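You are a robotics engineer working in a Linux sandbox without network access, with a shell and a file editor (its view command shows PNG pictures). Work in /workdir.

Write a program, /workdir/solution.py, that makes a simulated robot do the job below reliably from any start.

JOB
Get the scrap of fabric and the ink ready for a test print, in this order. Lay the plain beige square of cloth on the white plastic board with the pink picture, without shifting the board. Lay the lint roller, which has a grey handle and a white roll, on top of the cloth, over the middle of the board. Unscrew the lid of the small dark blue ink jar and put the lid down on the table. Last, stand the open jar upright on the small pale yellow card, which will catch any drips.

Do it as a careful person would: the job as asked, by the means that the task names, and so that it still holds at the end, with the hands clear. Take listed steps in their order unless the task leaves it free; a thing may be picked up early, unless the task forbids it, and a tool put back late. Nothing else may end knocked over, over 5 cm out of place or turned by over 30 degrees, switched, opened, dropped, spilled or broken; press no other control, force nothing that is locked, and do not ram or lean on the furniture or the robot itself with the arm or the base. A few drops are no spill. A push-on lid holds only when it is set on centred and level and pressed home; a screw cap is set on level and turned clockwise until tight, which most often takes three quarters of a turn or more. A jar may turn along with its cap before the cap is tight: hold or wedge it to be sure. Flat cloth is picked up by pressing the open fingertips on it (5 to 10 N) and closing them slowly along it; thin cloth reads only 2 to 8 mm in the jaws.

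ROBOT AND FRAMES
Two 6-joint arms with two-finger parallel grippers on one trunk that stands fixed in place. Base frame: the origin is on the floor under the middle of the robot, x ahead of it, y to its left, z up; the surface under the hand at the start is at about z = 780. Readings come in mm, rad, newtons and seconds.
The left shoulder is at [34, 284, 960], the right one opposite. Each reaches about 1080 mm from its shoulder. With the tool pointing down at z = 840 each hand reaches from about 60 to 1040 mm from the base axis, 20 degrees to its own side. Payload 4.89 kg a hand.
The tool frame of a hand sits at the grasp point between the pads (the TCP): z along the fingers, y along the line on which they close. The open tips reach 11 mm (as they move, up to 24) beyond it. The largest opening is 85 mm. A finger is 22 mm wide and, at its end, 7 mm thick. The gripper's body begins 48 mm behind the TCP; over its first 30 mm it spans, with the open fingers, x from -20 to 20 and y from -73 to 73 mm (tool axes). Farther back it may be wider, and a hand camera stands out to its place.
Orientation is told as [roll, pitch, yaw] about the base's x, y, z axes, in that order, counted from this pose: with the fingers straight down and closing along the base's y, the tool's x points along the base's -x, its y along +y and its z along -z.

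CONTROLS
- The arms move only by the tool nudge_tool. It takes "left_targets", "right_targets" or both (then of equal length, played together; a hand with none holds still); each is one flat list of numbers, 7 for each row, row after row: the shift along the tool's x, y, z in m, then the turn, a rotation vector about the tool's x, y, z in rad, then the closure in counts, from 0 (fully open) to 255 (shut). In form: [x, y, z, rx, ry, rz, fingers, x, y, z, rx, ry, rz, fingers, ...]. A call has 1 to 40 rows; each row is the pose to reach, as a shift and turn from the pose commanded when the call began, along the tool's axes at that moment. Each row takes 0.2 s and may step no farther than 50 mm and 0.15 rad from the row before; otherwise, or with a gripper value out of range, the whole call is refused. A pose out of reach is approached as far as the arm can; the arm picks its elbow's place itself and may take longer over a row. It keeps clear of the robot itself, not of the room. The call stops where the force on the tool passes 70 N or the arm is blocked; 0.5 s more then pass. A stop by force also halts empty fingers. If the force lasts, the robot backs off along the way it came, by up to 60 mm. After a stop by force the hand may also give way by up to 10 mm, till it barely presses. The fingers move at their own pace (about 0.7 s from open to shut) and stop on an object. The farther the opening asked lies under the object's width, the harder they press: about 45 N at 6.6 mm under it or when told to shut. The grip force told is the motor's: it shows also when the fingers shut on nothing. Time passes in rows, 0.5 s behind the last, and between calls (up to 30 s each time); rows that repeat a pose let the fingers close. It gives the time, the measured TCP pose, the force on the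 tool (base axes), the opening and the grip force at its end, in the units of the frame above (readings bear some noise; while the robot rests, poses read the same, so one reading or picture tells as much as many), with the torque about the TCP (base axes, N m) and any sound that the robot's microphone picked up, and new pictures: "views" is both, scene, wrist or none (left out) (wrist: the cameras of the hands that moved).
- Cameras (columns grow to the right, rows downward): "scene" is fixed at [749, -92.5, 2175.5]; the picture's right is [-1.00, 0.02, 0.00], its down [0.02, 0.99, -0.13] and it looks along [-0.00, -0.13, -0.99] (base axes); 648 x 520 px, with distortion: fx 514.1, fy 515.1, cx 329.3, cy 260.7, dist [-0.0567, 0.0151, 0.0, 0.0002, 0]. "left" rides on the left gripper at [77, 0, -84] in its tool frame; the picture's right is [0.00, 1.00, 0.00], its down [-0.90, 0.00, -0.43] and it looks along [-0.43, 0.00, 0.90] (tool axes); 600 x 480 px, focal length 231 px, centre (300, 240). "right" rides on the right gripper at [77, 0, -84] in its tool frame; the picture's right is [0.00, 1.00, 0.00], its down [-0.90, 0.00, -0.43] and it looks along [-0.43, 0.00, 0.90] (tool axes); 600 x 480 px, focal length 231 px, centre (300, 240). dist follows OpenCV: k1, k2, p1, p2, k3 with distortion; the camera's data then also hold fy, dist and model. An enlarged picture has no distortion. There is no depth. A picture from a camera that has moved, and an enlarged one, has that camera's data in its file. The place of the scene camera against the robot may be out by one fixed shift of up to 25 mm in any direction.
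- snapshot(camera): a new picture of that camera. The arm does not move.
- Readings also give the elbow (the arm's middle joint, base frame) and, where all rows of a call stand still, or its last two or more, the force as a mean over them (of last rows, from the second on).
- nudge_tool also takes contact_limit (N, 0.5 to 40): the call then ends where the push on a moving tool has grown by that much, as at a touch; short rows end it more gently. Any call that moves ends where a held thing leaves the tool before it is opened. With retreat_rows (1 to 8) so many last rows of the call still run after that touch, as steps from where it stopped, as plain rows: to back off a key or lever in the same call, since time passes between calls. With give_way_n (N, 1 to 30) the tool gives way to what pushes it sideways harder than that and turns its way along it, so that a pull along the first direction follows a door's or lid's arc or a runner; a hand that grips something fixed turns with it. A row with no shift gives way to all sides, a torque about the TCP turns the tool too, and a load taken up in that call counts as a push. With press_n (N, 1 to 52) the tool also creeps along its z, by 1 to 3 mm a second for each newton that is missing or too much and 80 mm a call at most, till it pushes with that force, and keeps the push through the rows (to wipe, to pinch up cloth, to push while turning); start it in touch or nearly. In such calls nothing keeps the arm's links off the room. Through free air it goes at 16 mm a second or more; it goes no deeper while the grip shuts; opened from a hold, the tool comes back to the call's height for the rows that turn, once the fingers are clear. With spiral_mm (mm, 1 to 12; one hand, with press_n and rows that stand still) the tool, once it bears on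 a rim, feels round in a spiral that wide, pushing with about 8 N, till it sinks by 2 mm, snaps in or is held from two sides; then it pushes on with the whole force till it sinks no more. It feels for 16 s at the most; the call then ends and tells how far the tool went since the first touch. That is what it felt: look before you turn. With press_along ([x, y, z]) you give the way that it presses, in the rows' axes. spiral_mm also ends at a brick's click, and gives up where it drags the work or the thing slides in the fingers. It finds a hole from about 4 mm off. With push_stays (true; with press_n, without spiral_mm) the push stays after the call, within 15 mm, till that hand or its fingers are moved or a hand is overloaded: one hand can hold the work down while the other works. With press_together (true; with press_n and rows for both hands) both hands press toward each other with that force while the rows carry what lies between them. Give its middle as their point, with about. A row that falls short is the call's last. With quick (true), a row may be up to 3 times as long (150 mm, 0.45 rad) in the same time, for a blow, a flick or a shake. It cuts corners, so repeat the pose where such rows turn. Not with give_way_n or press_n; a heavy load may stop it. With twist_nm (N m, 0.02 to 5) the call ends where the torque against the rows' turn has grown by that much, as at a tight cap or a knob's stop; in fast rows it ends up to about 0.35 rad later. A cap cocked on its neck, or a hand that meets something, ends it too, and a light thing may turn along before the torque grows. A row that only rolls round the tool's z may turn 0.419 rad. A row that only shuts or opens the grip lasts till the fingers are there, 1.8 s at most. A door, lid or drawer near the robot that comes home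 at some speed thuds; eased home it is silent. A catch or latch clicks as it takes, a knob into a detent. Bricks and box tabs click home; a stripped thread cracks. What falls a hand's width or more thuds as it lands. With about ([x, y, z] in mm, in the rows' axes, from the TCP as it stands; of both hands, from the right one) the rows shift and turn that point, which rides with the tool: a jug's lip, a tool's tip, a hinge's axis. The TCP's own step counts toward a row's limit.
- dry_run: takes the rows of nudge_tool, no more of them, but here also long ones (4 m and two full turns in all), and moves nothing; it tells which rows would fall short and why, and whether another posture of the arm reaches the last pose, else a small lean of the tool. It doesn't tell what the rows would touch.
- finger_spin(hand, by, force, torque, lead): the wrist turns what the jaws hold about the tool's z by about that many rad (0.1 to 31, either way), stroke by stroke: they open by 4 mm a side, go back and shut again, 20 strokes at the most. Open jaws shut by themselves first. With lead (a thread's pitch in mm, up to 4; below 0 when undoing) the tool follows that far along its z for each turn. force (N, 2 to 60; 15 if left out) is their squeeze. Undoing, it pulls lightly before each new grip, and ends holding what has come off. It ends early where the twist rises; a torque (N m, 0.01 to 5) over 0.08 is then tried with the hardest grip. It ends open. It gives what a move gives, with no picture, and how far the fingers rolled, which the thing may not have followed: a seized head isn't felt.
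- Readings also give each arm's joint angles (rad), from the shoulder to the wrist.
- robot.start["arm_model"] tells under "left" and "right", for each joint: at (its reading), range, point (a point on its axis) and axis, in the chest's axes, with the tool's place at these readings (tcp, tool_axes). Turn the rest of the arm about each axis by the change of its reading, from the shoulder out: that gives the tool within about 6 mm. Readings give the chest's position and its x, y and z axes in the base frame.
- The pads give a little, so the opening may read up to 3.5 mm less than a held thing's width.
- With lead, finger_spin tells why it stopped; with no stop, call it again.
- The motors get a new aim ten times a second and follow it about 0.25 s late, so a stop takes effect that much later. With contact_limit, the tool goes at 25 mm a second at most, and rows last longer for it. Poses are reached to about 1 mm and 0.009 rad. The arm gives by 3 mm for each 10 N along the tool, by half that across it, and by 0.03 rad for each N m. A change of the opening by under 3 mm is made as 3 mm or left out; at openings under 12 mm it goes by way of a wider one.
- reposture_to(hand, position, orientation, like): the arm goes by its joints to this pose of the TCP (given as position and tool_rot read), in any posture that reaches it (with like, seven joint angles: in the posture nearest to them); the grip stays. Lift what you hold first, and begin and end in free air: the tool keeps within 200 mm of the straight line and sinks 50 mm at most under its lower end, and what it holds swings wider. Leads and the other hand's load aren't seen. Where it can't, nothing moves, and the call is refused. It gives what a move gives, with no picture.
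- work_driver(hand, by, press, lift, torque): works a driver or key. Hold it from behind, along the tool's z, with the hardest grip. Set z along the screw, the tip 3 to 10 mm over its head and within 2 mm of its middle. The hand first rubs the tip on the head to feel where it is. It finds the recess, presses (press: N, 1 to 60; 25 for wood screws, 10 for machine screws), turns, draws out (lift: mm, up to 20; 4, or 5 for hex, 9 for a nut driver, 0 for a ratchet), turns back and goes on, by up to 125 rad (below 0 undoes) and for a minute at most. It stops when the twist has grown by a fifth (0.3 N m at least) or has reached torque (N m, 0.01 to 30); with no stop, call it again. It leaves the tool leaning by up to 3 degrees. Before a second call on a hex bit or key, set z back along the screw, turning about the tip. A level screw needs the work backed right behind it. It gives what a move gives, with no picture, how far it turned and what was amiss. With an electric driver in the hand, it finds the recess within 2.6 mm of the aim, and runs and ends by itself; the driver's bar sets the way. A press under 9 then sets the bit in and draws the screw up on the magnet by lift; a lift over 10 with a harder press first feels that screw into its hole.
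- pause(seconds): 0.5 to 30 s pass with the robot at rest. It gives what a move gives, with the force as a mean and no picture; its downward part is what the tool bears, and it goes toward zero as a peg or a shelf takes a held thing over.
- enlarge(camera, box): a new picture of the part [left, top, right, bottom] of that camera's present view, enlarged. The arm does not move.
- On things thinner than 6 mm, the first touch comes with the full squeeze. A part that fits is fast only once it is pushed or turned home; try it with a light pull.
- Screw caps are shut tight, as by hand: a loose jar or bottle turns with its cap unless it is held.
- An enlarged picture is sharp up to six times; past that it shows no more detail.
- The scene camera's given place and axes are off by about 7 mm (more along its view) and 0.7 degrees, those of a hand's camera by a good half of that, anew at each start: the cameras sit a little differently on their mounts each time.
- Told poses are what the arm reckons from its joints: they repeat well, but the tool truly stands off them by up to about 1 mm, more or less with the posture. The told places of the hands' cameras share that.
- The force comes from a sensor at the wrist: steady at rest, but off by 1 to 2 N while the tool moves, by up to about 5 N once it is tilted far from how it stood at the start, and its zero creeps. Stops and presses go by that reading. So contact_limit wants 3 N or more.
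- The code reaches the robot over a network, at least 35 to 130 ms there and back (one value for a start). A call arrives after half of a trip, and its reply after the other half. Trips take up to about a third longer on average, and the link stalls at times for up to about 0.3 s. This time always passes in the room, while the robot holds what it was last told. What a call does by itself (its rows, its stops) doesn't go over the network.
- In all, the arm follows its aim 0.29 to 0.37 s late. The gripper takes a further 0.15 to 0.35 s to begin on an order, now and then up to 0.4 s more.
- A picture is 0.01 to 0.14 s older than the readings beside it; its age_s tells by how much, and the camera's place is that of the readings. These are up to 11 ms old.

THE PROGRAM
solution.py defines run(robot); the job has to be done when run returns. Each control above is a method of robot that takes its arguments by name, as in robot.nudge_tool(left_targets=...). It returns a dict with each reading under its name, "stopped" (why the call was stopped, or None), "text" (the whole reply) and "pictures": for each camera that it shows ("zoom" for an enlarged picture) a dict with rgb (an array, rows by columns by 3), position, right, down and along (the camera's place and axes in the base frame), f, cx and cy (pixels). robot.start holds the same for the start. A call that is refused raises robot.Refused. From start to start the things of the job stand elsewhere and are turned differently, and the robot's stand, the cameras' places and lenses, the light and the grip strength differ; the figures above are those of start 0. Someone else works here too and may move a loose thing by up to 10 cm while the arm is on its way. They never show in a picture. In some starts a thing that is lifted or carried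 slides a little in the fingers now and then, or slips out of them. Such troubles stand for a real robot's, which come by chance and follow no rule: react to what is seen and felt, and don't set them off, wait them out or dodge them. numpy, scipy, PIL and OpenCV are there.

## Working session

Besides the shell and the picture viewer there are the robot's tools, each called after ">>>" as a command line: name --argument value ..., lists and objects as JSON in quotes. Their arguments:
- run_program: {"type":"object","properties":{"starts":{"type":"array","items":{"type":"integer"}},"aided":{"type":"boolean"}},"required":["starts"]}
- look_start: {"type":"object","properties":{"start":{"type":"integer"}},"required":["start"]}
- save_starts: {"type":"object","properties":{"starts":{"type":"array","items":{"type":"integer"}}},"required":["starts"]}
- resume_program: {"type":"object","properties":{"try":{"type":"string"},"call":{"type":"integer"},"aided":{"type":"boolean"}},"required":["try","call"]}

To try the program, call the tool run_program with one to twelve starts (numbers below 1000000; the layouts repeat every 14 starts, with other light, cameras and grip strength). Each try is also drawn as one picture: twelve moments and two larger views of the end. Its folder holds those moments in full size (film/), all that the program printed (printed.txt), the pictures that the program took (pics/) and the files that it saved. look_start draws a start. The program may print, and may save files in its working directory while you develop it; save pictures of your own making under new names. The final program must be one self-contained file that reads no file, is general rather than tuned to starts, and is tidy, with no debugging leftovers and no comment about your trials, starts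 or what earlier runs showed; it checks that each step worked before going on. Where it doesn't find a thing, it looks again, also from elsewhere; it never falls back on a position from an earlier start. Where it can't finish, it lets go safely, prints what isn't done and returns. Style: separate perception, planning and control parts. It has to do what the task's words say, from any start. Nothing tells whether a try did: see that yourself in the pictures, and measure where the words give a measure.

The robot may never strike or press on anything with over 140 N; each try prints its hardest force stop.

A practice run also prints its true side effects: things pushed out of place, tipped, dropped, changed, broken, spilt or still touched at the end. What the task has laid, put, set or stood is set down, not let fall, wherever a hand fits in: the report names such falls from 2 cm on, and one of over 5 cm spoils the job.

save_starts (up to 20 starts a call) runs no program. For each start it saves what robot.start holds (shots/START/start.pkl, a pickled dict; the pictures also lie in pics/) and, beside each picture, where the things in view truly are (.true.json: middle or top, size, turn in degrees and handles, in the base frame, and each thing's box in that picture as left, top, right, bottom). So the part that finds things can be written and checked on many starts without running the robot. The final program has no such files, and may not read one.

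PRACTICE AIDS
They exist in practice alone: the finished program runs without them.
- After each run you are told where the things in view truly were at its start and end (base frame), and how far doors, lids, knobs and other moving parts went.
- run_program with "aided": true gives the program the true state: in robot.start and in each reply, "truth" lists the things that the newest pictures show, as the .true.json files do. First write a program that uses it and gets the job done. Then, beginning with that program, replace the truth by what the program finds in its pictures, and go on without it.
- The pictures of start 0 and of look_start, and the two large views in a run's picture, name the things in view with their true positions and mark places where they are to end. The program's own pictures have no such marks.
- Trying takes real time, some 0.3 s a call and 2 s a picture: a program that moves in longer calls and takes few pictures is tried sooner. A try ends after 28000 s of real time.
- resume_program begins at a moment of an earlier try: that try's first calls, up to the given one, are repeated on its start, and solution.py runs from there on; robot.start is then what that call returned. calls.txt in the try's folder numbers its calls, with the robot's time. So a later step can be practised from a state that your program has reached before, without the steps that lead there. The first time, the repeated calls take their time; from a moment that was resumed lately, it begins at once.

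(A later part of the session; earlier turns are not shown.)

```bash
cd /workdir; D=$(ls -d runs/* | tail -1); ls $D; cut -c1-230 $D/log.txt | head -75
```

```text
calls.txt
film
film.png
log.txt
pics
pics.pkl
printed.txt
solution.py
1 t=3.3 overview/park/travel  |l [399.8, 600.2, 1019.9] rpy[0, 0, 0] F[0.9, 0.3, 0.6] w85.2 g0.2 |r [400.6, -679.8, 1020.1] rpy[0, 0, 0] F[-0.8, 0.2, 0.3] w85.2 g0.0 ["left joints allow a turn about the tool's z of: [2.094, -3.84]
2 snap scene overview/take/picture
      find cloth ['scene'] ([545.5, 263.5], -1.6, 0.92, 1.0) ('TRUE', [551.0, 259.0, 781.0], None, None, 1.0)
      find board ['scene'] ([557.2, -158.8], -0.0, 0.94, 1.0) ('TRUE', [560.0, -162.0, 781.0], -91.0, 0, None)
      find roller ['scene'] ([1069.2, -129.4], 154.2, 0.75, 1.0) ('TRUE', [1072.0, -136.0, 806.0], 153.0, 0, None)
      find jar ['scene'] ([762.2, 75.5], 0.0, 0.77, 1.0) ('TRUE', [760.0, 69.0, 819.0], -90.0, 0, None)
      find card ['scene'] ([820.2, 228.2], 60.8, 0.92, 1.0) ('TRUE', [823.0, 220.0, 781.0], -119.0, 0, None)
3 t=12.6 _close_look/look_at/travel  |r [580.8, -145.7, 1162.5] rpy[0, 0, 28] F[-0.5, 0.0, -0.1] w85.2 g0.1 ["right joints allow a turn about the tool's z of: [3.142, -2.793]"]
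4 snap right look_at/take/picture
      find board ['right'] ([562.3, -169.7], -0.8, 0.92, 0.99) ('TRUE', [560.0, -162.0, 781.0], -91.0, 0, None)
5 t=16.9 look_at/park/travel  |r [401.0, -680.5, 1018.6] rpy[0, 0, 0] F[-0.2, 0.4, -0.2] w85.2 g0.1 ["right joints allow a turn about the tool's z of: [4.014, -2.094]"]
6 t=19.8 _close_look/look_at/travel  |l [571.5, 254.9, 1163.8] rpy[0, 0, -18] F[0.1, 1.5, 0.5] w85.2 g0.0 ["left joints allow a turn about the tool's z of: [2.793, -3.316]"]
7 snap left look_at/take/picture
      find cloth ['left'] ([549.0, 261.0], -2.4, 0.86, 1.0) ('TRUE', [551.0, 259.0, 781.0], None, None, 1.0)
8 t=25.7 lay_cloth/pinch_cloth/travel  |l [659.1, 376.2, 901.3] rpy[0, 0, -93] F[0.6, 0.3, 0.7] w50.4 g0.1 |r [654.0, 135.7, 902.9] rpy[0, 0, -93] F[-0.5, -0.1, 0.7] w50.4 g0.1 ["left joints allow a turn about the tool's z of: [1.
9 snap left confirm/take/picture
10 snap right confirm/take/picture
      find cloth ['left', 'right'] ([546.5, 260.5], 86.6, 0.9, 0.94) ('TRUE', [551.0, 259.0, 781.0], None, None, 1.0)
11 t=28.1 _run_code/lay_cloth/pinch_cloth  |l [656.1, 378.2, 832.1] rpy[0, 0, -92] F[0.9, 0.7, 0.8] w50.4 g0.0 |r [647.2, 140.5, 831.4] rpy[0, 0, -92] F[0.0, -0.3, 0.7] w50.4 g0.0 ["left joints allow a turn about the tool's z of: 
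12 t=29.9 lay_cloth/pinch_cloth/reach_in {'contact_limit': 6.0} |l [656.4, 378.1, 808.0] rpy[0, 0, -92] F[1.0, 0.4, 0.8] w50.4 g0.0 |r [648.1, 139.8, 808.5] rpy[0, 0, -92] F[-0.1, 0.4, 0.5] w50.4 g0.0 ["left joints allow a turn ab
13 t=31.6 lay_cloth/pinch_cloth/set_jaws {'press_n': 7.0} |l [657.2, 378.3, 802.4] rpy[0, 0, -92] F[-1.0, 1.2, 7.2] w50.8 g1.4 |r [648.1, 140.0, 802.3] rpy[0, 0, -92] F[-0.9, -0.3, 7.6] w50.4 g0.9 ["left joints allow a turn about 
14 t=35.9 lay_cloth/pinch_cloth/set_jaws {'press_n': 7.0} |l [657.8, 377.9, 805.6] rpy[0, 0, -92] F[1.3, -1.5, 6.9] w2.3 g52.8 |r [649.0, 141.3, 807.7] rpy[1, 0, -92] F[0.2, 0.9, 8.7] w2.0 g53.1 ["left joints allow a turn about th
15 t=37.3 lay_cloth/pinch_cloth/carry_cloth  |l [650.5, 378.0, 828.4] rpy[0, 0, -92] F[0.4, -1.5, 0.4] w2.3 g52.9 |r [641.8, 140.4, 827.8] rpy[0, 0, -92] F[-0.2, 2.4, -0.7] w2.0 g52.9 ["left joints allow a turn about the tool's z 
16 t=40.6 _run_code/lay_cloth/carry_cloth  |l [540.0, 382.9, 1063.5] rpy[0, 0, -92] F[0.6, -2.5, 0.1] w2.3 g53.3 |r [531.4, 144.4, 1063.4] rpy[0, 0, -92] F[-0.5, 3.1, -0.3] w2.0 g52.9 ["left joints allow a turn about the tool's z 
17 t=46.0 _run_code/lay_cloth/carry_cloth  |l [401.3, -48.3, 1062.6] rpy[0, 0, -91] F[0.8, -1.1, 0.9] w2.3 g53.1 |r [396.0, -285.8, 1063.3] rpy[0, 0, -91] F[-0.5, 1.8, 0.4] w2.0 g52.2 ["left joints allow a turn about the tool's z 
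18 snap left confirm/take/picture
19 snap right confirm/take/picture
      find board ['left', 'right'] ([559.5, -158.5], -0.8, 0.6, 0.95) ('TRUE', [560.0, -162.0, 781.0], -91.0, 0, None)
20 t=51.1 _run_code/lay_cloth/carry_cloth  |l [653.1, -51.2, 835.6] rpy[0, 0, -91] F[0.6, -3.4, 0.6] w2.3 g52.9 |r [648.4, -290.5, 834.2] rpy[0, 0, -91] F[-1.0, 3.3, 0.3] w2.0 g53.1 ["left joints allow a turn about the tool's z of
21 t=52.8 _run_code/lay_cloth/carry_cloth  |l [646.8, -52.3, 813.1] rpy[0, 0, -91] F[1.6, -3.7, 1.8] w2.3 g52.8 |r [643.2, -290.1, 812.5] rpy[0, 0, -91] F[-1.0, 3.6, 2.1] w2.0 g52.8 ["left joints allow a turn about the tool's z of
22 t=54.4 lay_cloth/spread_and_release/set_jaws {'press_n': 3.0} |l [646.2, -52.2, 812.0] rpy[0, 0, -91] F[1.4, -3.5, 2.2] w2.3 g52.7 |r [643.0, -289.6, 811.5] rpy[0, 0, -91] F[-1.3, 3.7, 2.1] w2.0 g52.7 ["left joints allow a turn
23 t=56.3 _run_code/lay_cloth/spread_and_release {'press_n': 3.0} |l [678.6, -52.3, 811.8] rpy[0, 0, -91] F[0.3, 0.3, 0.6] w56.0 g0.1 |r [675.2, -291.2, 811.8] rpy[0, 0, -91] F[-0.7, 0.0, 0.3] w56.8 g0.1 ["left joints allow a turn
24 t=57.8 _run_code/lay_cloth/spread_and_release  |l [678.6, -52.0, 861.0] rpy[0, 0, -91] F[1.2, 0.5, 0.4] w56.0 g0.0 |r [674.9, -291.2, 861.9] rpy[0, 0, -91] F[-0.6, -0.1, -0.2] w56.8 g0.0 ["left joints allow a turn about the too
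25 t=62.3 look_at/park/travel  |l [400.7, 600.3, 1020.6] rpy[0, 0, 0] F[0.9, 0.4, 0.4] w84.8 g0.0 ["left joints allow a turn about the tool's z of: [2.094, -3.84]"]
26 t=66.8 _close_look/look_at/travel  |r [583.0, -145.5, 1162.8] rpy[0, 0, 28] F[-0.3, -0.1, -0.3] w85.2 g0.0 ["right joints allow a turn about the tool's z of: [3.142, -2.793]"]
27 snap right look_at/take/picture
      find board ['right'] ([562.7, -169.3], -0.8, 0.9, 0.37) ('TRUE', [560.0, -162.0, 781.0], -91.0, 0, None)
28 t=68.2 _close_look/look_at/travel  |r [587.6, -156.9, 1163.8] rpy[0, 0, 26] F[-0.6, 0.5, 0.3] w85.2 g0.1 ["right joints allow a turn about the tool's z of: [3.142, -2.793]"]
29 snap right look_at/take/picture
      find cloth ['right'] ([559.8, -182.2], 3.2, 0.65, 1.0) ('TRUE', [572.0, -175.0, 785.0], None, None, 0.92)
30 t=69.3 _close_look/look_at/travel  |r [587.6, -156.8, 1163.7] rpy[0, 0, 26] F[-0.7, 0.2, 0.4] w85.2 g0.0 ["right joints allow a turn about the tool's z of: [3.142, -2.793]"]
31 snap right look_at/take/picture
      find board ['right'] ([561.8, -170.2], -0.8, 0.89, 0.37) ('TRUE', [560.0, -162.0, 781.0], -91.0, 0, None)
32 t=73.0 _close_look/look_at/travel  |r [993.1, -151.7, 1004.2] rpy[0, -30, 16] F[-0.2, 0.8, -0.2] w85.2 g0.0 ["right joints allow a turn about the tool's z of: [3.142, -2.793]"]
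33 snap right look_at/take/picture
      find roller ['right'] ([1072.1, -141.1], 152.4, 0.81, 1.0) ('TRUE', [1072.0, -136.0, 806.0], 153.0, 0, None)
34 t=77.2 lay_roller/pick_up/travel  |r [948.8, -76.0, 892.7] rpy[0, -35, -28] F[-0.3, 0.1, 0.4] w78.4 g0.0 ["right joints allow a turn about the tool's z of: [2.269, -3.665]"]
35 snap right confirm/take/picture
      find roller ['right'] ([1135.5, -35.0], 104.2, 0.69, 0.66) ('TRUE', [1072.0, -136.0, 806.0], 153.0, 0, None)
36 t=79.6 let_go/release/set_jaws  |r [948.8, -76.0, 892.3] rpy[0, -35, -28] F[-0.3, 0.1, 0.4] w84.4 g0.2 ["right joints allow a turn about the tool's z of: [2.269, -3.665]"]
37 t=81.1 _run_code/let_go/release  |r [898.5, -49.5, 974.2] rpy[0, -35, -28] F[0.1, 0.0, 0.5] w84.4 g0.1 ["right joints allow a turn about the tool's z of: [2.269, -3.84]"]
38 t=84.7 _close_look/look_at/travel  |r [586.1, -158.0, 1163.0] rpy[0, 0, 27] F[0.0, 0.0, 0.6] w84.4 g0.1 ["right joints allow a turn about the tool's z of: [3.142, -2.793]"]
39 snap right look_at/take/picture
      find board ['right'] ([561.0, -169.0], -0.8, 0.87, 0.38) ('TRUE', [560.0, -162.0, 781.0], -91.0, 0, None)
40 t=88.5 _close_look/look_at/travel  |r [1026.1, -73.8, 988.8] rpy[0, -40, 20] F[-0.5, 0.6, -0.5] w84.4 g0.1 ["right joints allow a turn about the tool's z of: [3.142, -2.793]"]
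41 snap right look_at/take/picture
      find roller ['right'] ([1076.6, -144.6], 152.4, 0.82, 0.93) ('TRUE', [1072.0, -136.0, 806.0], 153.0, 0, None)
42 t=91.2 _close_look/look_at/travel  |r [998.9, -166.1, 1004.5] rpy[0, -30, 15] F[-0.8, 0.3, -0.9] w84.4 g0.0 ["right joints allow a turn about the tool's z of: [3.142, -2.793]"]
43 snap right look_at/take/picture
      find roller ['right'] ([1071.6, -140.5], 152.4, 0.8, 1.0) ('TRUE', [1072.0, -136.0, 806.0], 153.0, 0, None)
44 t=95.0 lay_roller/pick_up/travel  |r [948.2, -75.4, 891.3] rpy[0, -35, -28] F[0.0, 0.0, 0.4] w78.4 g0.1 ["right joints allow a turn about the tool's z of: [2.269, -3.665]"]
45 snap right confirm/take/picture
      find roller ['right'] ([1108.0, -163.7], 151.6, 0.77, 0.68) ('TRUE', [1072.0, -136.0, 806.0], 153.0, 0, None)
46 t=97.3 let_go/release/set_jaws  |r [948.2, -75.7, 891.3] rpy[0, -35, -28] F[0.0, 0.0, 0.8] w84.4 g0.2 ["right joints allow a turn about the tool's z of: [2.269, -3.665]"]
47 t=99.0 _run_code/let_go/release  |r [898.0, -48.6, 972.8] rpy[0, -35, -28] F[-0.5, 0.0, -0.2] w84.4 g0.1 ["right joints allow a turn about the tool's z of: [2.269, -3.84]"]
48 t=102.8 _close_look/look_at/travel  |r [585.9, -157.7, 1163.3] rpy[0, 0, 27] F[-0.6, 0.4, 0.1] w84.4 g0.0 ["right joints allow a turn about the tool's z of: [3.142, -2.793]"]
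49 snap right look_at/take/picture
      find board ['right'] ([562.2, -169.8], -0.8, 0.89, 0.37) ('TRUE', [560.0, -162.0, 781.0], -91.0, 0, None)
50 t=106.3 _close_look/look_at/travel  |r [993.4, -190.9, 986.6] rpy[0, -40, 14] F[-0.3, -0.2, -0.1] w84.4 g0.2 ["right joints allow a turn about the tool's z of: [3.142, -2.793]"]
51 snap right look_at/take/picture
      find roller ['right'] ([1071.6, -139.5], 152.4, 0.7, 1.0) ('TRUE', [1072.0, -136.0, 806.0], 153.0, 0, None)
52 t=110.4 lay_roller/pick_up/travel  |r [948.1, -75.0, 891.9] rpy[0, -35, -28] F[0.2, 0.3, 0.3] w78.4 g0.1 ["right joints allow a turn about the tool's z of: [2.269, -3.665]"]
53 snap right confirm/take/picture
      find roller ['right'] ([1109.1, -163.8], 151.6, 0.79, 0.68) ('TRUE', [1072.0, -136.0, 806.0], 153.0, 0, None)
54 t=112.9 let_go/release/set_jaws  |r [948.1, -74.9, 891.8] rpy[0, -35, -28] F[0.2, 0.3, 0.3] w84.4 g0.1 ["right joints allow a turn about the tool's z of: [2.269, -3.665]"]
```

```bash
cd /workdir/dev && ls -la . ../runs && cat build.sh && cat p0_head.py p1_perception.py
```

```text
.:
total 188
drwxr-xr-x 2 agent agent  4096 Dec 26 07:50 .
drwxr-xr-x 9 agent agent  4096 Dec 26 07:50 ..
-rwxr-xr-x 1 agent agent   204 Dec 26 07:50 build.sh
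-rw-r--r-- 1 agent agent  2307 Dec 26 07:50 dbg.py
-rw-r--r-- 1 agent agent  1195 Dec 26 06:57 e1.py
-rw-r--r-- 1 agent agent  1896 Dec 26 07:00 e2.py
-rw-r--r-- 1 agent agent  1252 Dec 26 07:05 e3.py
-rw-r--r-- 1 agent agent  1646 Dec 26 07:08 e4.py
-rw-r--r-- 1 agent agent  1328 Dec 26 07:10 e5.py
-rw-r--r-- 1 agent agent  1042 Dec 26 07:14 e6.py
-rw-r--r-- 1 agent agent 50512 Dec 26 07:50 full.py
-rw-r--r-- 1 agent agent   437 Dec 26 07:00 mont.py
-rw-r--r-- 1 agent agent  4577 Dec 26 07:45 p0_head.py
-rw-r--r-- 1 agent agent 14460 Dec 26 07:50 p1_perception.py
-rw-r--r-- 1 agent agent  9861 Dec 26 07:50 p2_planning.py
-rw-r--r-- 1 agent agent  5659 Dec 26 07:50 p3_control.py
-rw-r--r-- 1 agent agent 15955 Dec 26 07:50 p4_job.py
-rw-r--r-- 1 agent agent   826 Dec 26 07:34 stats.py
-rw-r--r-- 1 agent agent  2136 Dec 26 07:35 stats2.py
-rw-r--r-- 1 agent agent   614 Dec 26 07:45 t_clut.py
-rw-r--r-- 1 agent agent  1452 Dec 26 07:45 t_eval.py
-rw-r--r-- 1 agent agent   933 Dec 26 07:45 t_perc.py
-rw-r--r-- 1 agent agent  1072 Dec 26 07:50 t_plan.py
-rw-r--r-- 1 agent agent   673 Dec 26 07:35 util.py
-rw-r--r-- 1 agent agent  3398 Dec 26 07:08 xlib.py

../runs:
total 36
drwxr-xr-x 9 agent agent 4096 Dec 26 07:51 .
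drwxr-xr-x 9 agent agent 4096 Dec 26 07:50 ..
drwxr-xr-x 4 agent agent 4096 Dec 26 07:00 002_start0
drwxr-xr-x 4 agent agent 4096 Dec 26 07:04 003_start0
drwxr-xr-x 4 agent agent 4096 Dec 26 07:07 004_start0
drwxr-xr-x 4 agent agent 4096 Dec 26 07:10 005_start0
drwxr-xr-x 4 agent agent 4096 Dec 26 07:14 006_start0
drwxr-xr-x 4 agent agent 4096 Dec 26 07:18 007_start0
drwxr-xr-x 4 agent agent 4096 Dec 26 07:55 010_start3
#!/bin/bash
cd /workdir/dev
cat p0_head.py p1_perception.py p2_planning.py p3_control.py p4_job.py > full.py
cat full.py "$@" > ../solution.py
python3 -m py_compile ../solution.py && wc -l ../solution.py
"""Get the cloth, the lint roller and the ink jar ready for a test print.

The parts are geometry, perception, planning, control and the job itself.
Lengths are in mm, angles in rad, and places are in the robot's base frame.
"""
from dataclasses import dataclass, replace
from itertools import product

import cv2
import numpy as np
from scipy.spatial.transform import Rotation

HANDS = ("left", "right")
UP = np.array([0.0, 0.0, 1.0])
DEG = np.pi / 180

TABLE_Z = 780.0
CLOTH_SIDE = 303.0
BOARD_SIZE, BOARD_THICKNESS = (408.0, 287.0), 2.0
CARD_SIZE = (150.0, 105.0)
ROLLER_LENGTH, ROLL_LENGTH, ROLL_RADIUS = 217.0, 104.0, 25.5
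JAR_RADIUS, JAR_SHOULDER, JAR_HEIGHT = 31.0, 58.0, 81.0
LID_RADIUS, LID_HEIGHT = 26.3, 14.0

OPEN, SHUT = 85.0, 0.0
FINGERTIP = 22.0
CAMERA_MOUNT = np.array([77.0, 0.0, -84.0])


class Setback(Exception):
    """A step did not go as planned and has to be begun again."""


# ---------------------------------------------------------------- geometry

def above(point, z):
    return np.array([point[0], point[1], z], float)


def heading(angle):
    return np.array([np.cos(angle), np.sin(angle), 0.0])


def bearing(vector):
    return np.arctan2(vector[1], vector[0])


def flat_distance(a, b):
    return np.hypot(a[0] - b[0], a[1] - b[1])


def wrap(angle, period=2 * np.pi):
    return (angle + period / 2) % period - period / 2


def turn(vector):
    return Rotation.from_rotvec(vector).as_matrix()


@dataclass(frozen=True)
class Pose:
    """A tool pose. With no pitch and roll the fingers point down and close square to `yaw`."""
    point: np.ndarray
    yaw: float = 0.0
    pitch: float = 0.0
    roll: float = 0.0

    @classmethod
    def read(cls, reply, hand):
        roll, pitch, yaw = reply[f"{hand}_tool_rot"]
        return cls(np.array(reply[f"{hand}_position"], float), yaw, pitch, roll)

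    @property
    def axes(self):
        return Rotation.from_euler("xyz", [self.roll, self.pitch, self.yaw]).as_matrix() * [-1, 1, -1]

    def shifted(self, offset):
        return replace(self, point=self.point + offset)

    def at_height(self, z):
        return replace(self, point=above(self.point, z))

    def backed(self, distance):
        return self.shifted(-distance * self.axes[:, 2])

    def toward(self, other, share):
        return Pose(*(mine + (theirs - mine) * share for mine, theirs in zip(vars(self).values(), vars(other).values())))


class ArmModel:
    """Where the links of one arm are, and which tool poses it can take."""
    STRETCH_MARGIN = 12.0
    ROLL_MARGIN = 8 * DEG

    def __init__(self, start, hand):
        model = start["arm_model"][hand]
        self.hand = hand
        self.at = np.array(model["at"])
        self.points = np.array(model["point"]) @ np.array(start["chest axes"]) + start["chest position"]
        self.axes = np.array(model["axis"]) @ np.array(start["chest axes"])
        self.base = self.points[0]
        across = self.axes[1]
        in_plane = self.points - np.outer((self.points - self.base) @ across, across)
        self.offset = (self.points[5] - self.base) @ across
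        self.length = np.linalg.norm(in_plane[3] - self.base) + np.linalg.norm(in_plane[4] - in_plane[3])
        to_tcp = np.subtract(model["tcp"], model["point"][5])
        self.wrist_link, self.tool_length = abs(to_tcp @ model["axis"][5]), abs(to_tcp @ model["axis"][6])
        self.roll_limit = model["range"][6][1]

    def joints(self, reply):
        """The joints' places, from the base to the flange."""
        changes = np.array(reply[f"{self.hand}_joint angles"]) - self.at
        points = self.points.copy()
        for k in reversed(range(len(points))):
            points[k:] = (points[k:] - points[k]) @ turn(self.axes[k] * changes[k]).T + points[k]
        return points

    def posture(self, pose):
        """How far the arm stretches for this pose, and the last joint's angle."""
        axes = pose.axes
        wrist = pose.point - self.tool_length * axes[:, 2] - self.base
        swing = bearing(wrist) - np.arcsin(np.clip(self.offset / np.hypot(*wrist[:2]), -1, 1))
        across = heading(swing + np.pi / 2)
        link = np.cross(axes[:, 2], across)
        link /= np.linalg.norm(link)
        stretch = np.linalg.norm(wrist - self.wrist_link * link - self.offset * across)
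        return stretch, np.arctan2(axes[:, 1] @ link, -axes[:, 0] @ link)

    def reaches(self, *poses):
        return all(stretch < self.length - self.STRETCH_MARGIN and abs(roll) < self.roll_limit - self.ROLL_MARGIN
                   for stretch, roll in map(self.posture, poses))


# -------------------------------------------------------------- perception

WORK_AREA = (280.0, -700.0, 1300.0, 560.0)


@dataclass(frozen=True)
class Thing:
    """Something found on the table; `fit` is 1 where the pictures match it wholly."""
    centre: np.ndarray
    yaw: float = 0.0
    fit: float = 0.0
    seen: float = 0.0


def ramp(value, zero, one):
    return np.clip((value - zero) / (one - zero), 0, 1)


class Picture:
    """A camera picture, with the parts that the robot hides and the colour of the table in it."""

    def __init__(self, camera, reply, models):
        self.camera = camera
        self.data = reply["pictures"][camera]
        self.position = np.asarray(self.data["position"], float)
        self.rgb = cv2.GaussianBlur(np.asarray(self.data["rgb"], np.float32), (0, 0), 0.7)
        self.clear = np.ones(self.rgb.shape[:2], np.uint8)
        for hand in HANDS:
            pose = Pose.read(reply, hand)
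            if hand == camera:
                self._hide_own_gripper(pose, reply[f"{hand}_width"])
            else:
                self._hide_arm(pose, models[hand].joints(reply))
        self.table_colour = self._table_colour()

    def project(self, points):
        """Pixel places of points, and their depths."""
        data = self.data
        rays = np.asarray(points, float) - self.position
        depth = rays @ data["along"]
        x, y = (rays @ data[axis] / np.maximum(depth, 1.0) for axis in ("right", "down"))
        k1, k2, p1, p2, k3 = data.get("dist", np.zeros(5))
        r2 = np.minimum(x * x + y * y, 4.0)
        gain = 1 + r2 * (k1 + r2 * (k2 + r2 * k3))
        x, y = (x * gain + 2 * p1 * x * y + p2 * (r2 + 2 * x * x), y * gain + 2 * p2 * x * y + p1 * (r2 + 2 * y * y))
        pixels = np.stack([data["cx"] + data["f"] * x, data["cy"] + data.get("fy", data["f"]) * y], -1)
        return np.clip(pixels - 0.5, -1e4, 1e4), depth

    def sample(self, points):
        """Colours at a grid of points, and how well each is seen (0 where it is not)."""
        pixels, depth = self.project(points)
        pixels = pixels.astype(np.float32)
        colours = cv2.remap(self.rgb, pixels, None, cv2.INTER_LINEAR, borderMode=cv2.BORDER_REPLICATE)
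        clear = cv2.remap(self.clear, pixels, None, cv2.INTER_NEAREST) * (depth > 1)
        rays = self.position - points
        distance = np.linalg.norm(rays, axis=-1)
        steepness = rays[..., 2] / distance
        return colours, (clear * (steepness > 0.35) * steepness * self.data["f"] / distance).astype(np.float32)

    def _hide_arm(self, pose, joints):
        along, out = pose.axes[:, 2], pose.axes[:, 1]
        wrist = joints[-1] - 100 * along
        chain = [joints[0], joints[1], joints[3], joints[4], joints[5], wrist, joints[-1]]
        links = [(a, b, 80.0) for a, b in zip(chain[:-2], chain[1:-1])]
        links += [(wrist, pose.point - 80 * along, 55.0), (joints[-1], pose.point + pose.axes @ CAMERA_MOUNT, 35.0)]
        links += [(pose.point - 70 * along + 40 * side * out, pose.point + 10 * along + 35 * side * out, 38.0)
                  for side in (-1, 1)]
        for start, end, radius in links:
            pixels, depths = self.project(np.linspace(start, end, 14))
            for pixel, depth in zip(pixels, depths):
                if depth > radius:
                    slant = 1 + np.sum((pixel - [self.data["cx"], self.data["cy"]]) ** 2) / self.data["f"] ** 2
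                    size = self.data["f"] * (radius + 12) / depth * np.sqrt(min(slant, 3.0))
                    cv2.circle(self.clear, tuple(int(v) for v in pixel), int(size), 0, -1)

    def _hide_own_gripper(self, pose, opening):
        half = opening / 2
        blocks = [((half - 3, half + 13), (-22, 27), 14), ((half - 14, half + 34), (-50, -8), 22),
                  ((0, 78), (-80, -44), 24)]
        for (ys, zs, thickness), side in product(blocks, (-1, 1)):
            corners = np.array([(x, side * y, z) for x, y, z in product((-thickness, thickness), ys, zs)])
            pixels, _ = self.project(pose.point + corners @ pose.axes.T)
            cv2.fillConvexPoly(self.clear, cv2.convexHull(pixels.astype(np.int32)), 0)

    def _table_colour(self):
        """The bare table is the mottled part of the picture."""
        colours, quality = self.sample(grid(WORK_AREA, 4.0, TABLE_Z))
        level = np.log(colours.mean(-1) + 10)
        detail = np.abs(level - cv2.medianBlur(level, 5))
        mottle = ramp(cv2.medianBlur(detail, 5), 0.008, 0.025) * (quality > 0)
        table = colours[mottle > 0.5] if np.sum(mottle > 0.5) > 50 else self.rgb.reshape(-1, 3)
        return np.maximum(np.median(table, axis=0), 1.0)


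def grid(area, cell, z):
    """Points of a level grid; x runs along its columns and y down its rows."""
    x, y = np.meshgrid(np.arange(area[0], area[2], cell), np.arange(area[1], area[3], cell))
    return np.stack([x, y, np.full_like(x, z)], -1)


def surroundings(centre, radius):
    return centre[0] - radius, centre[1] - radius, centre[0] + radius, centre[1] + radius


def colour_classes(colours, table_colour):
    """How much each colour belongs to each class, judged against the table's colour."""
    red, green, blue = np.moveaxis(np.log((colours + 4) / (table_colour + 4)), -1, 0)
    yellowness, redness, level = green - blue, red - green, np.exp(green)
    glare = ramp(colours[..., 1], 244, 253)
    bright = np.maximum(ramp(level, 1.3, 1.6), glare)
    neutral = ramp(yellowness, -0.055, -0.105)
    washed_out = ramp(colours[..., 2], 225, 245) * glare
    pink = ramp(redness, 0.03, 0.12) * ramp(np.exp(red), 1.4, 1.7) * ramp(yellowness, 0.0, -0.1)
    magenta = ramp(redness, 0.6, 0.9)
    white = np.maximum(ramp(level, 1.5, 1.9), glare) * neutral
    ink = ramp(-yellowness, 0.35, 0.55) * ramp(redness, 0.0, -0.15)
    dark = np.maximum(ink, ramp(yellowness, -0.05, -0.11) * ramp(level, 1.15, 0.95) * ramp(redness, 0.2, 0.1))
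    grey = ramp(yellowness, -0.06, -0.12) * ramp(level, 0.8, 1.0) * ramp(level, 2.3, 2.0) * (1 - pink) * (1 - glare)
    wood = ramp(redness, 0.08, 0.14) * ramp(yellowness, 0.06, 0.14)
    return {
        "beige": bright * (1 - neutral) * ramp(redness, 0.12, 0.06) * ramp(yellowness, 0.25, 0.15),
        "yellow": np.maximum(ramp(level, 1.6, 2.0), glare) * np.maximum(ramp(yellowness, -0.06, 0.0), 0.7 * washed_out),
        "board": np.maximum(white, pink) * (1 - magenta),
        "white": white * (1 - pink),
        "grey": grey,
        "dark": dark,
        "ink": ink,
        "bright": bright,
        "solid": np.maximum.reduce([dark, grey * ramp(level, 1.95, 1.8), wood]),
    }


class TopView:
    """Pictures merged into maps of the colour classes on a level plane."""

    def __init__(self, pictures, area, cell, height=0.0):
        self.cell = cell
        self.points = grid(area, cell, TABLE_Z + height)
        samples = [(picture, *picture.sample(self.points)) for picture in pictures]
        total = sum(quality ** 4 for _, _, quality in samples)
        self.known = (total > 0).astype(np.float32)
        self.maps = {}
        for picture, colours, quality in samples:
            share = quality ** 4 / np.maximum(total, 1e-20)
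            for name, value in colour_classes(colours, picture.table_colour).items():
                self.maps[name] = self.maps.get(name, 0) + (share * value).astype(np.float32)

    def distance_to(self, place):
        return np.linalg.norm(self.points[..., :2] - place[:2], axis=-1)


@dataclass(frozen=True)
class Shape:
    """What a thing looks like from above.

    Each part is (colour class, outline in the thing's own frame, width of a rim free of that class).
    """
    parts: tuple
    period: float = 0.0
    height: float = 0.0
    covered_by: str = ""

    @property
    def radius(self):
        return max(np.linalg.norm(outline, axis=1).max() + rim for _, outline, rim in self.parts)

    def stencils(self, yaw, cell):
        half = int(np.ceil(self.radius / cell))
        for name, outline, rim in self.parts:
            corners = np.round((outline @ turn(UP * yaw)[:2, :2].T / cell + half) * 16).astype(np.int32)
            inside = cv2.fillPoly(np.zeros((2 * half + 1,) * 2, np.uint8), [corners], 255, cv2.LINE_AA, 4)
            around = cv2.polylines(inside.copy(), [corners], True, 255, max(1, int(2 * rim / cell)), cv2.LINE_AA, 4)
            yield name, inside.astype(np.float32) / 255, (around.astype(np.float32) - inside) / 255


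def rectangle(length, width, shift=0.0):
    return np.array([[-1, -1], [1, -1], [1, 1], [-1, 1]]) * [length / 2, width / 2] + [shift, 0]


def circle(radius):
    return radius * np.array([heading(a)[:2] for a in np.arange(0, 360, 15) * DEG])


def correlate(image, kernel):
    return cv2.filter2D(image, -1, kernel, borderType=cv2.BORDER_CONSTANT)


def match(view, shape, yaws, allowed):
    """The best place and turn of a shape in a top view, with its centre on an allowed cell."""
    votes = {name: (2 * view.maps[name] - 1) * view.known for name, _, _ in shape.parts}
    if shape.covered_by:
        votes = {name: np.maximum(vote, view.maps[shape.covered_by] - 1) * view.known for name, vote in votes.items()}
    best = None
    for yaw in yaws:
        stencils = list(shape.stencils(yaw, view.cell))
        score = sum(correlate(votes[name], inside) - correlate(view.maps[name], rim) for name, inside, rim in stencils)
        cell = np.unravel_index(np.argmax(np.where(allowed, score, -np.inf)), score.shape)
        if best is None or score[cell] > best[0]:
            best = score[cell], cell, yaw, sum(inside for _, inside, _ in stencils)
    score, cell, yaw, footprint = best
    telling = view.known * (1 - view.maps[shape.covered_by]) if shape.covered_by else view.known
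    seen = correlate(telling, footprint)[cell]
    return Thing(above(view.points[cell], 0.0), yaw, float(score / max(seen, 1.0)), float(seen / footprint.sum()))


def fit_shape(pictures, shape, near=None, reach=150.0, ruled_out=()):
    """Search for a shape coarsely, round `near` or all over the work area, then refine the find."""
    cell = float(np.clip(shape.radius / 35, 2.0 if near is not None else 4.0, 6.0))
    area = np.array(WORK_AREA if near is None else surroundings(near, reach))
    view = TopView(pictures, area + shape.radius * np.array([-1, -1, 1, 1]), cell, shape.height)
    allowed = np.all((view.points[..., :2] >= area[:2]) & (view.points[..., :2] <= area[2:]), axis=-1)
    for place in ruled_out:
        allowed &= view.distance_to(place) > 50.0
    rough = match(view, shape, np.arange(0, shape.period, 5 * DEG) if shape.period else [0.0], allowed)
    view = TopView(pictures, surroundings(rough.centre, shape.radius + 3 * cell), cell / 3, shape.height)
    yaws = rough.yaw + np.arange(-4, 4.1, 0.8) * DEG if shape.period else [0.0]
    return match(view, shape, yaws, view.distance_to(rough.centre) < 3 * cell)


SHAPES = {
    "cloth": Shape((("beige", rectangle(CLOTH_SIDE, CLOTH_SIDE), 15.0),), np.pi / 2, 1.0),
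    "board": Shape((("board", rectangle(*BOARD_SIZE), 15.0),), np.pi, BOARD_THICKNESS, covered_by="beige"),
    "card": Shape((("yellow", rectangle(*CARD_SIZE), 15.0),), np.pi, 1.0, covered_by="dark"),
    "roller": Shape((("white", rectangle(ROLL_LENGTH, 2 * ROLL_RADIUS, 53.0), 10.0),
                     ("grey", rectangle(100.0, 24.0, -56.0), 6.0)), 2 * np.pi, ROLL_RADIUS),
    "jar": Shape((("dark", circle(JAR_RADIUS), 14.0),), 0.0, JAR_HEIGHT / 2),
    "lid": Shape((("dark", circle(LID_RADIUS + 1), 10.0),), 0.0, LID_HEIGHT / 2),
}


def jar_outline(picture, centre):
    """The shape that a jar standing at `centre` has in this picture, on the plane at half its height."""
    middle = JAR_HEIGHT / 2
    eye = picture.position - above(centre, TABLE_Z)
    rings = [(0.0, JAR_RADIUS), (JAR_SHOULDER, JAR_RADIUS), (JAR_HEIGHT, LID_RADIUS)]
    points = np.vstack([eye[:2] + (circle(radius) - eye[:2]) * (eye[2] - middle) / (eye[2] - z) for z, radius in rings])
    return Shape((("dark", cv2.convexHull(points.astype(np.float32))[:, 0], 10.0),), 0.0, middle)


def fit_jar(picture, near=None, reach=150.0, ruled_out=()):
    """Of the likeliest dark round spots, the one that best has the outline of a standing jar."""
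    spots, jars = list(ruled_out), []
    for _ in range(3):
        jar = fit_shape([picture], SHAPES["jar"], near, reach, spots)
        spots.append(jar.centre)
        for _ in range(2):
            jar = fit_shape([picture], jar_outline(picture, jar.centre), jar.centre, 25.0)
        jars.append(jar)
    return max(jars, key=lambda jar: jar.fit * jar.seen)


def find(name, pictures, near=None, reach=150.0, ruled_out=()):
    """The named thing as these pictures show it, or None."""
    if name == "jar":
        thing = max((fit_jar(picture, near, reach, ruled_out) for picture in pictures), key=lambda t: t.fit * t.seen)
    else:
        thing = fit_shape(pictures, SHAPES[name], near, reach, ruled_out)
    least_seen = 0.12 if name == "board" else 0.3
    return thing if thing.fit > 0.5 and thing.seen > least_seen else None


def jar_is_open(picture, jar):
    """An open jar shows its blue mouth where a shut one shows the grey lid."""
    view = TopView([picture], surroundings(jar.centre, LID_RADIUS), 1.0, JAR_HEIGHT - 2)
    mouth = (view.distance_to(jar.centre) < LID_RADIUS - 7) & (view.known > 0)
    return mouth.any() and view.maps["ink"][mouth].mean() > 0.4


def cloth_edge(picture, point, outward):
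    """How far past `point`, which lies about on the cloth's edge, the cloth really ends."""
    steps, band = np.arange(-35.0, 20.0), np.arange(-8.0, 9.0, 2.0)
    points = above(point, TABLE_Z + 1) + steps[:, None, None] * outward + band[None, :, None] * np.cross(UP, outward)
    colours, quality = picture.sample(points)
    profile = np.log(colours.mean(axis=1) + 4)
    differs = np.abs(profile - np.median(profile[:15], axis=0)).max(axis=1) > 0.16
    edge = np.argmax(differs & (steps > -20))
    return steps[edge] if differs[edge] and steps[edge] > -20 and quality[:edge + 1].all() else 0.0


def patches(pictures, names):
    """The (x, y) points of all patches of these colour classes that are too broad to be paint stains."""
    view = TopView(pictures, WORK_AREA, 4.0)
    marked = cv2.blur(sum(view.maps[name] for name in names), (2, 2)) > 0.6
    broad = cv2.morphologyEx(marked.astype(np.uint8), cv2.MORPH_OPEN, cv2.getStructuringElement(cv2.MORPH_ELLIPSE, (5, 5)))
    return view.points[broad > 0][:, :2]
```

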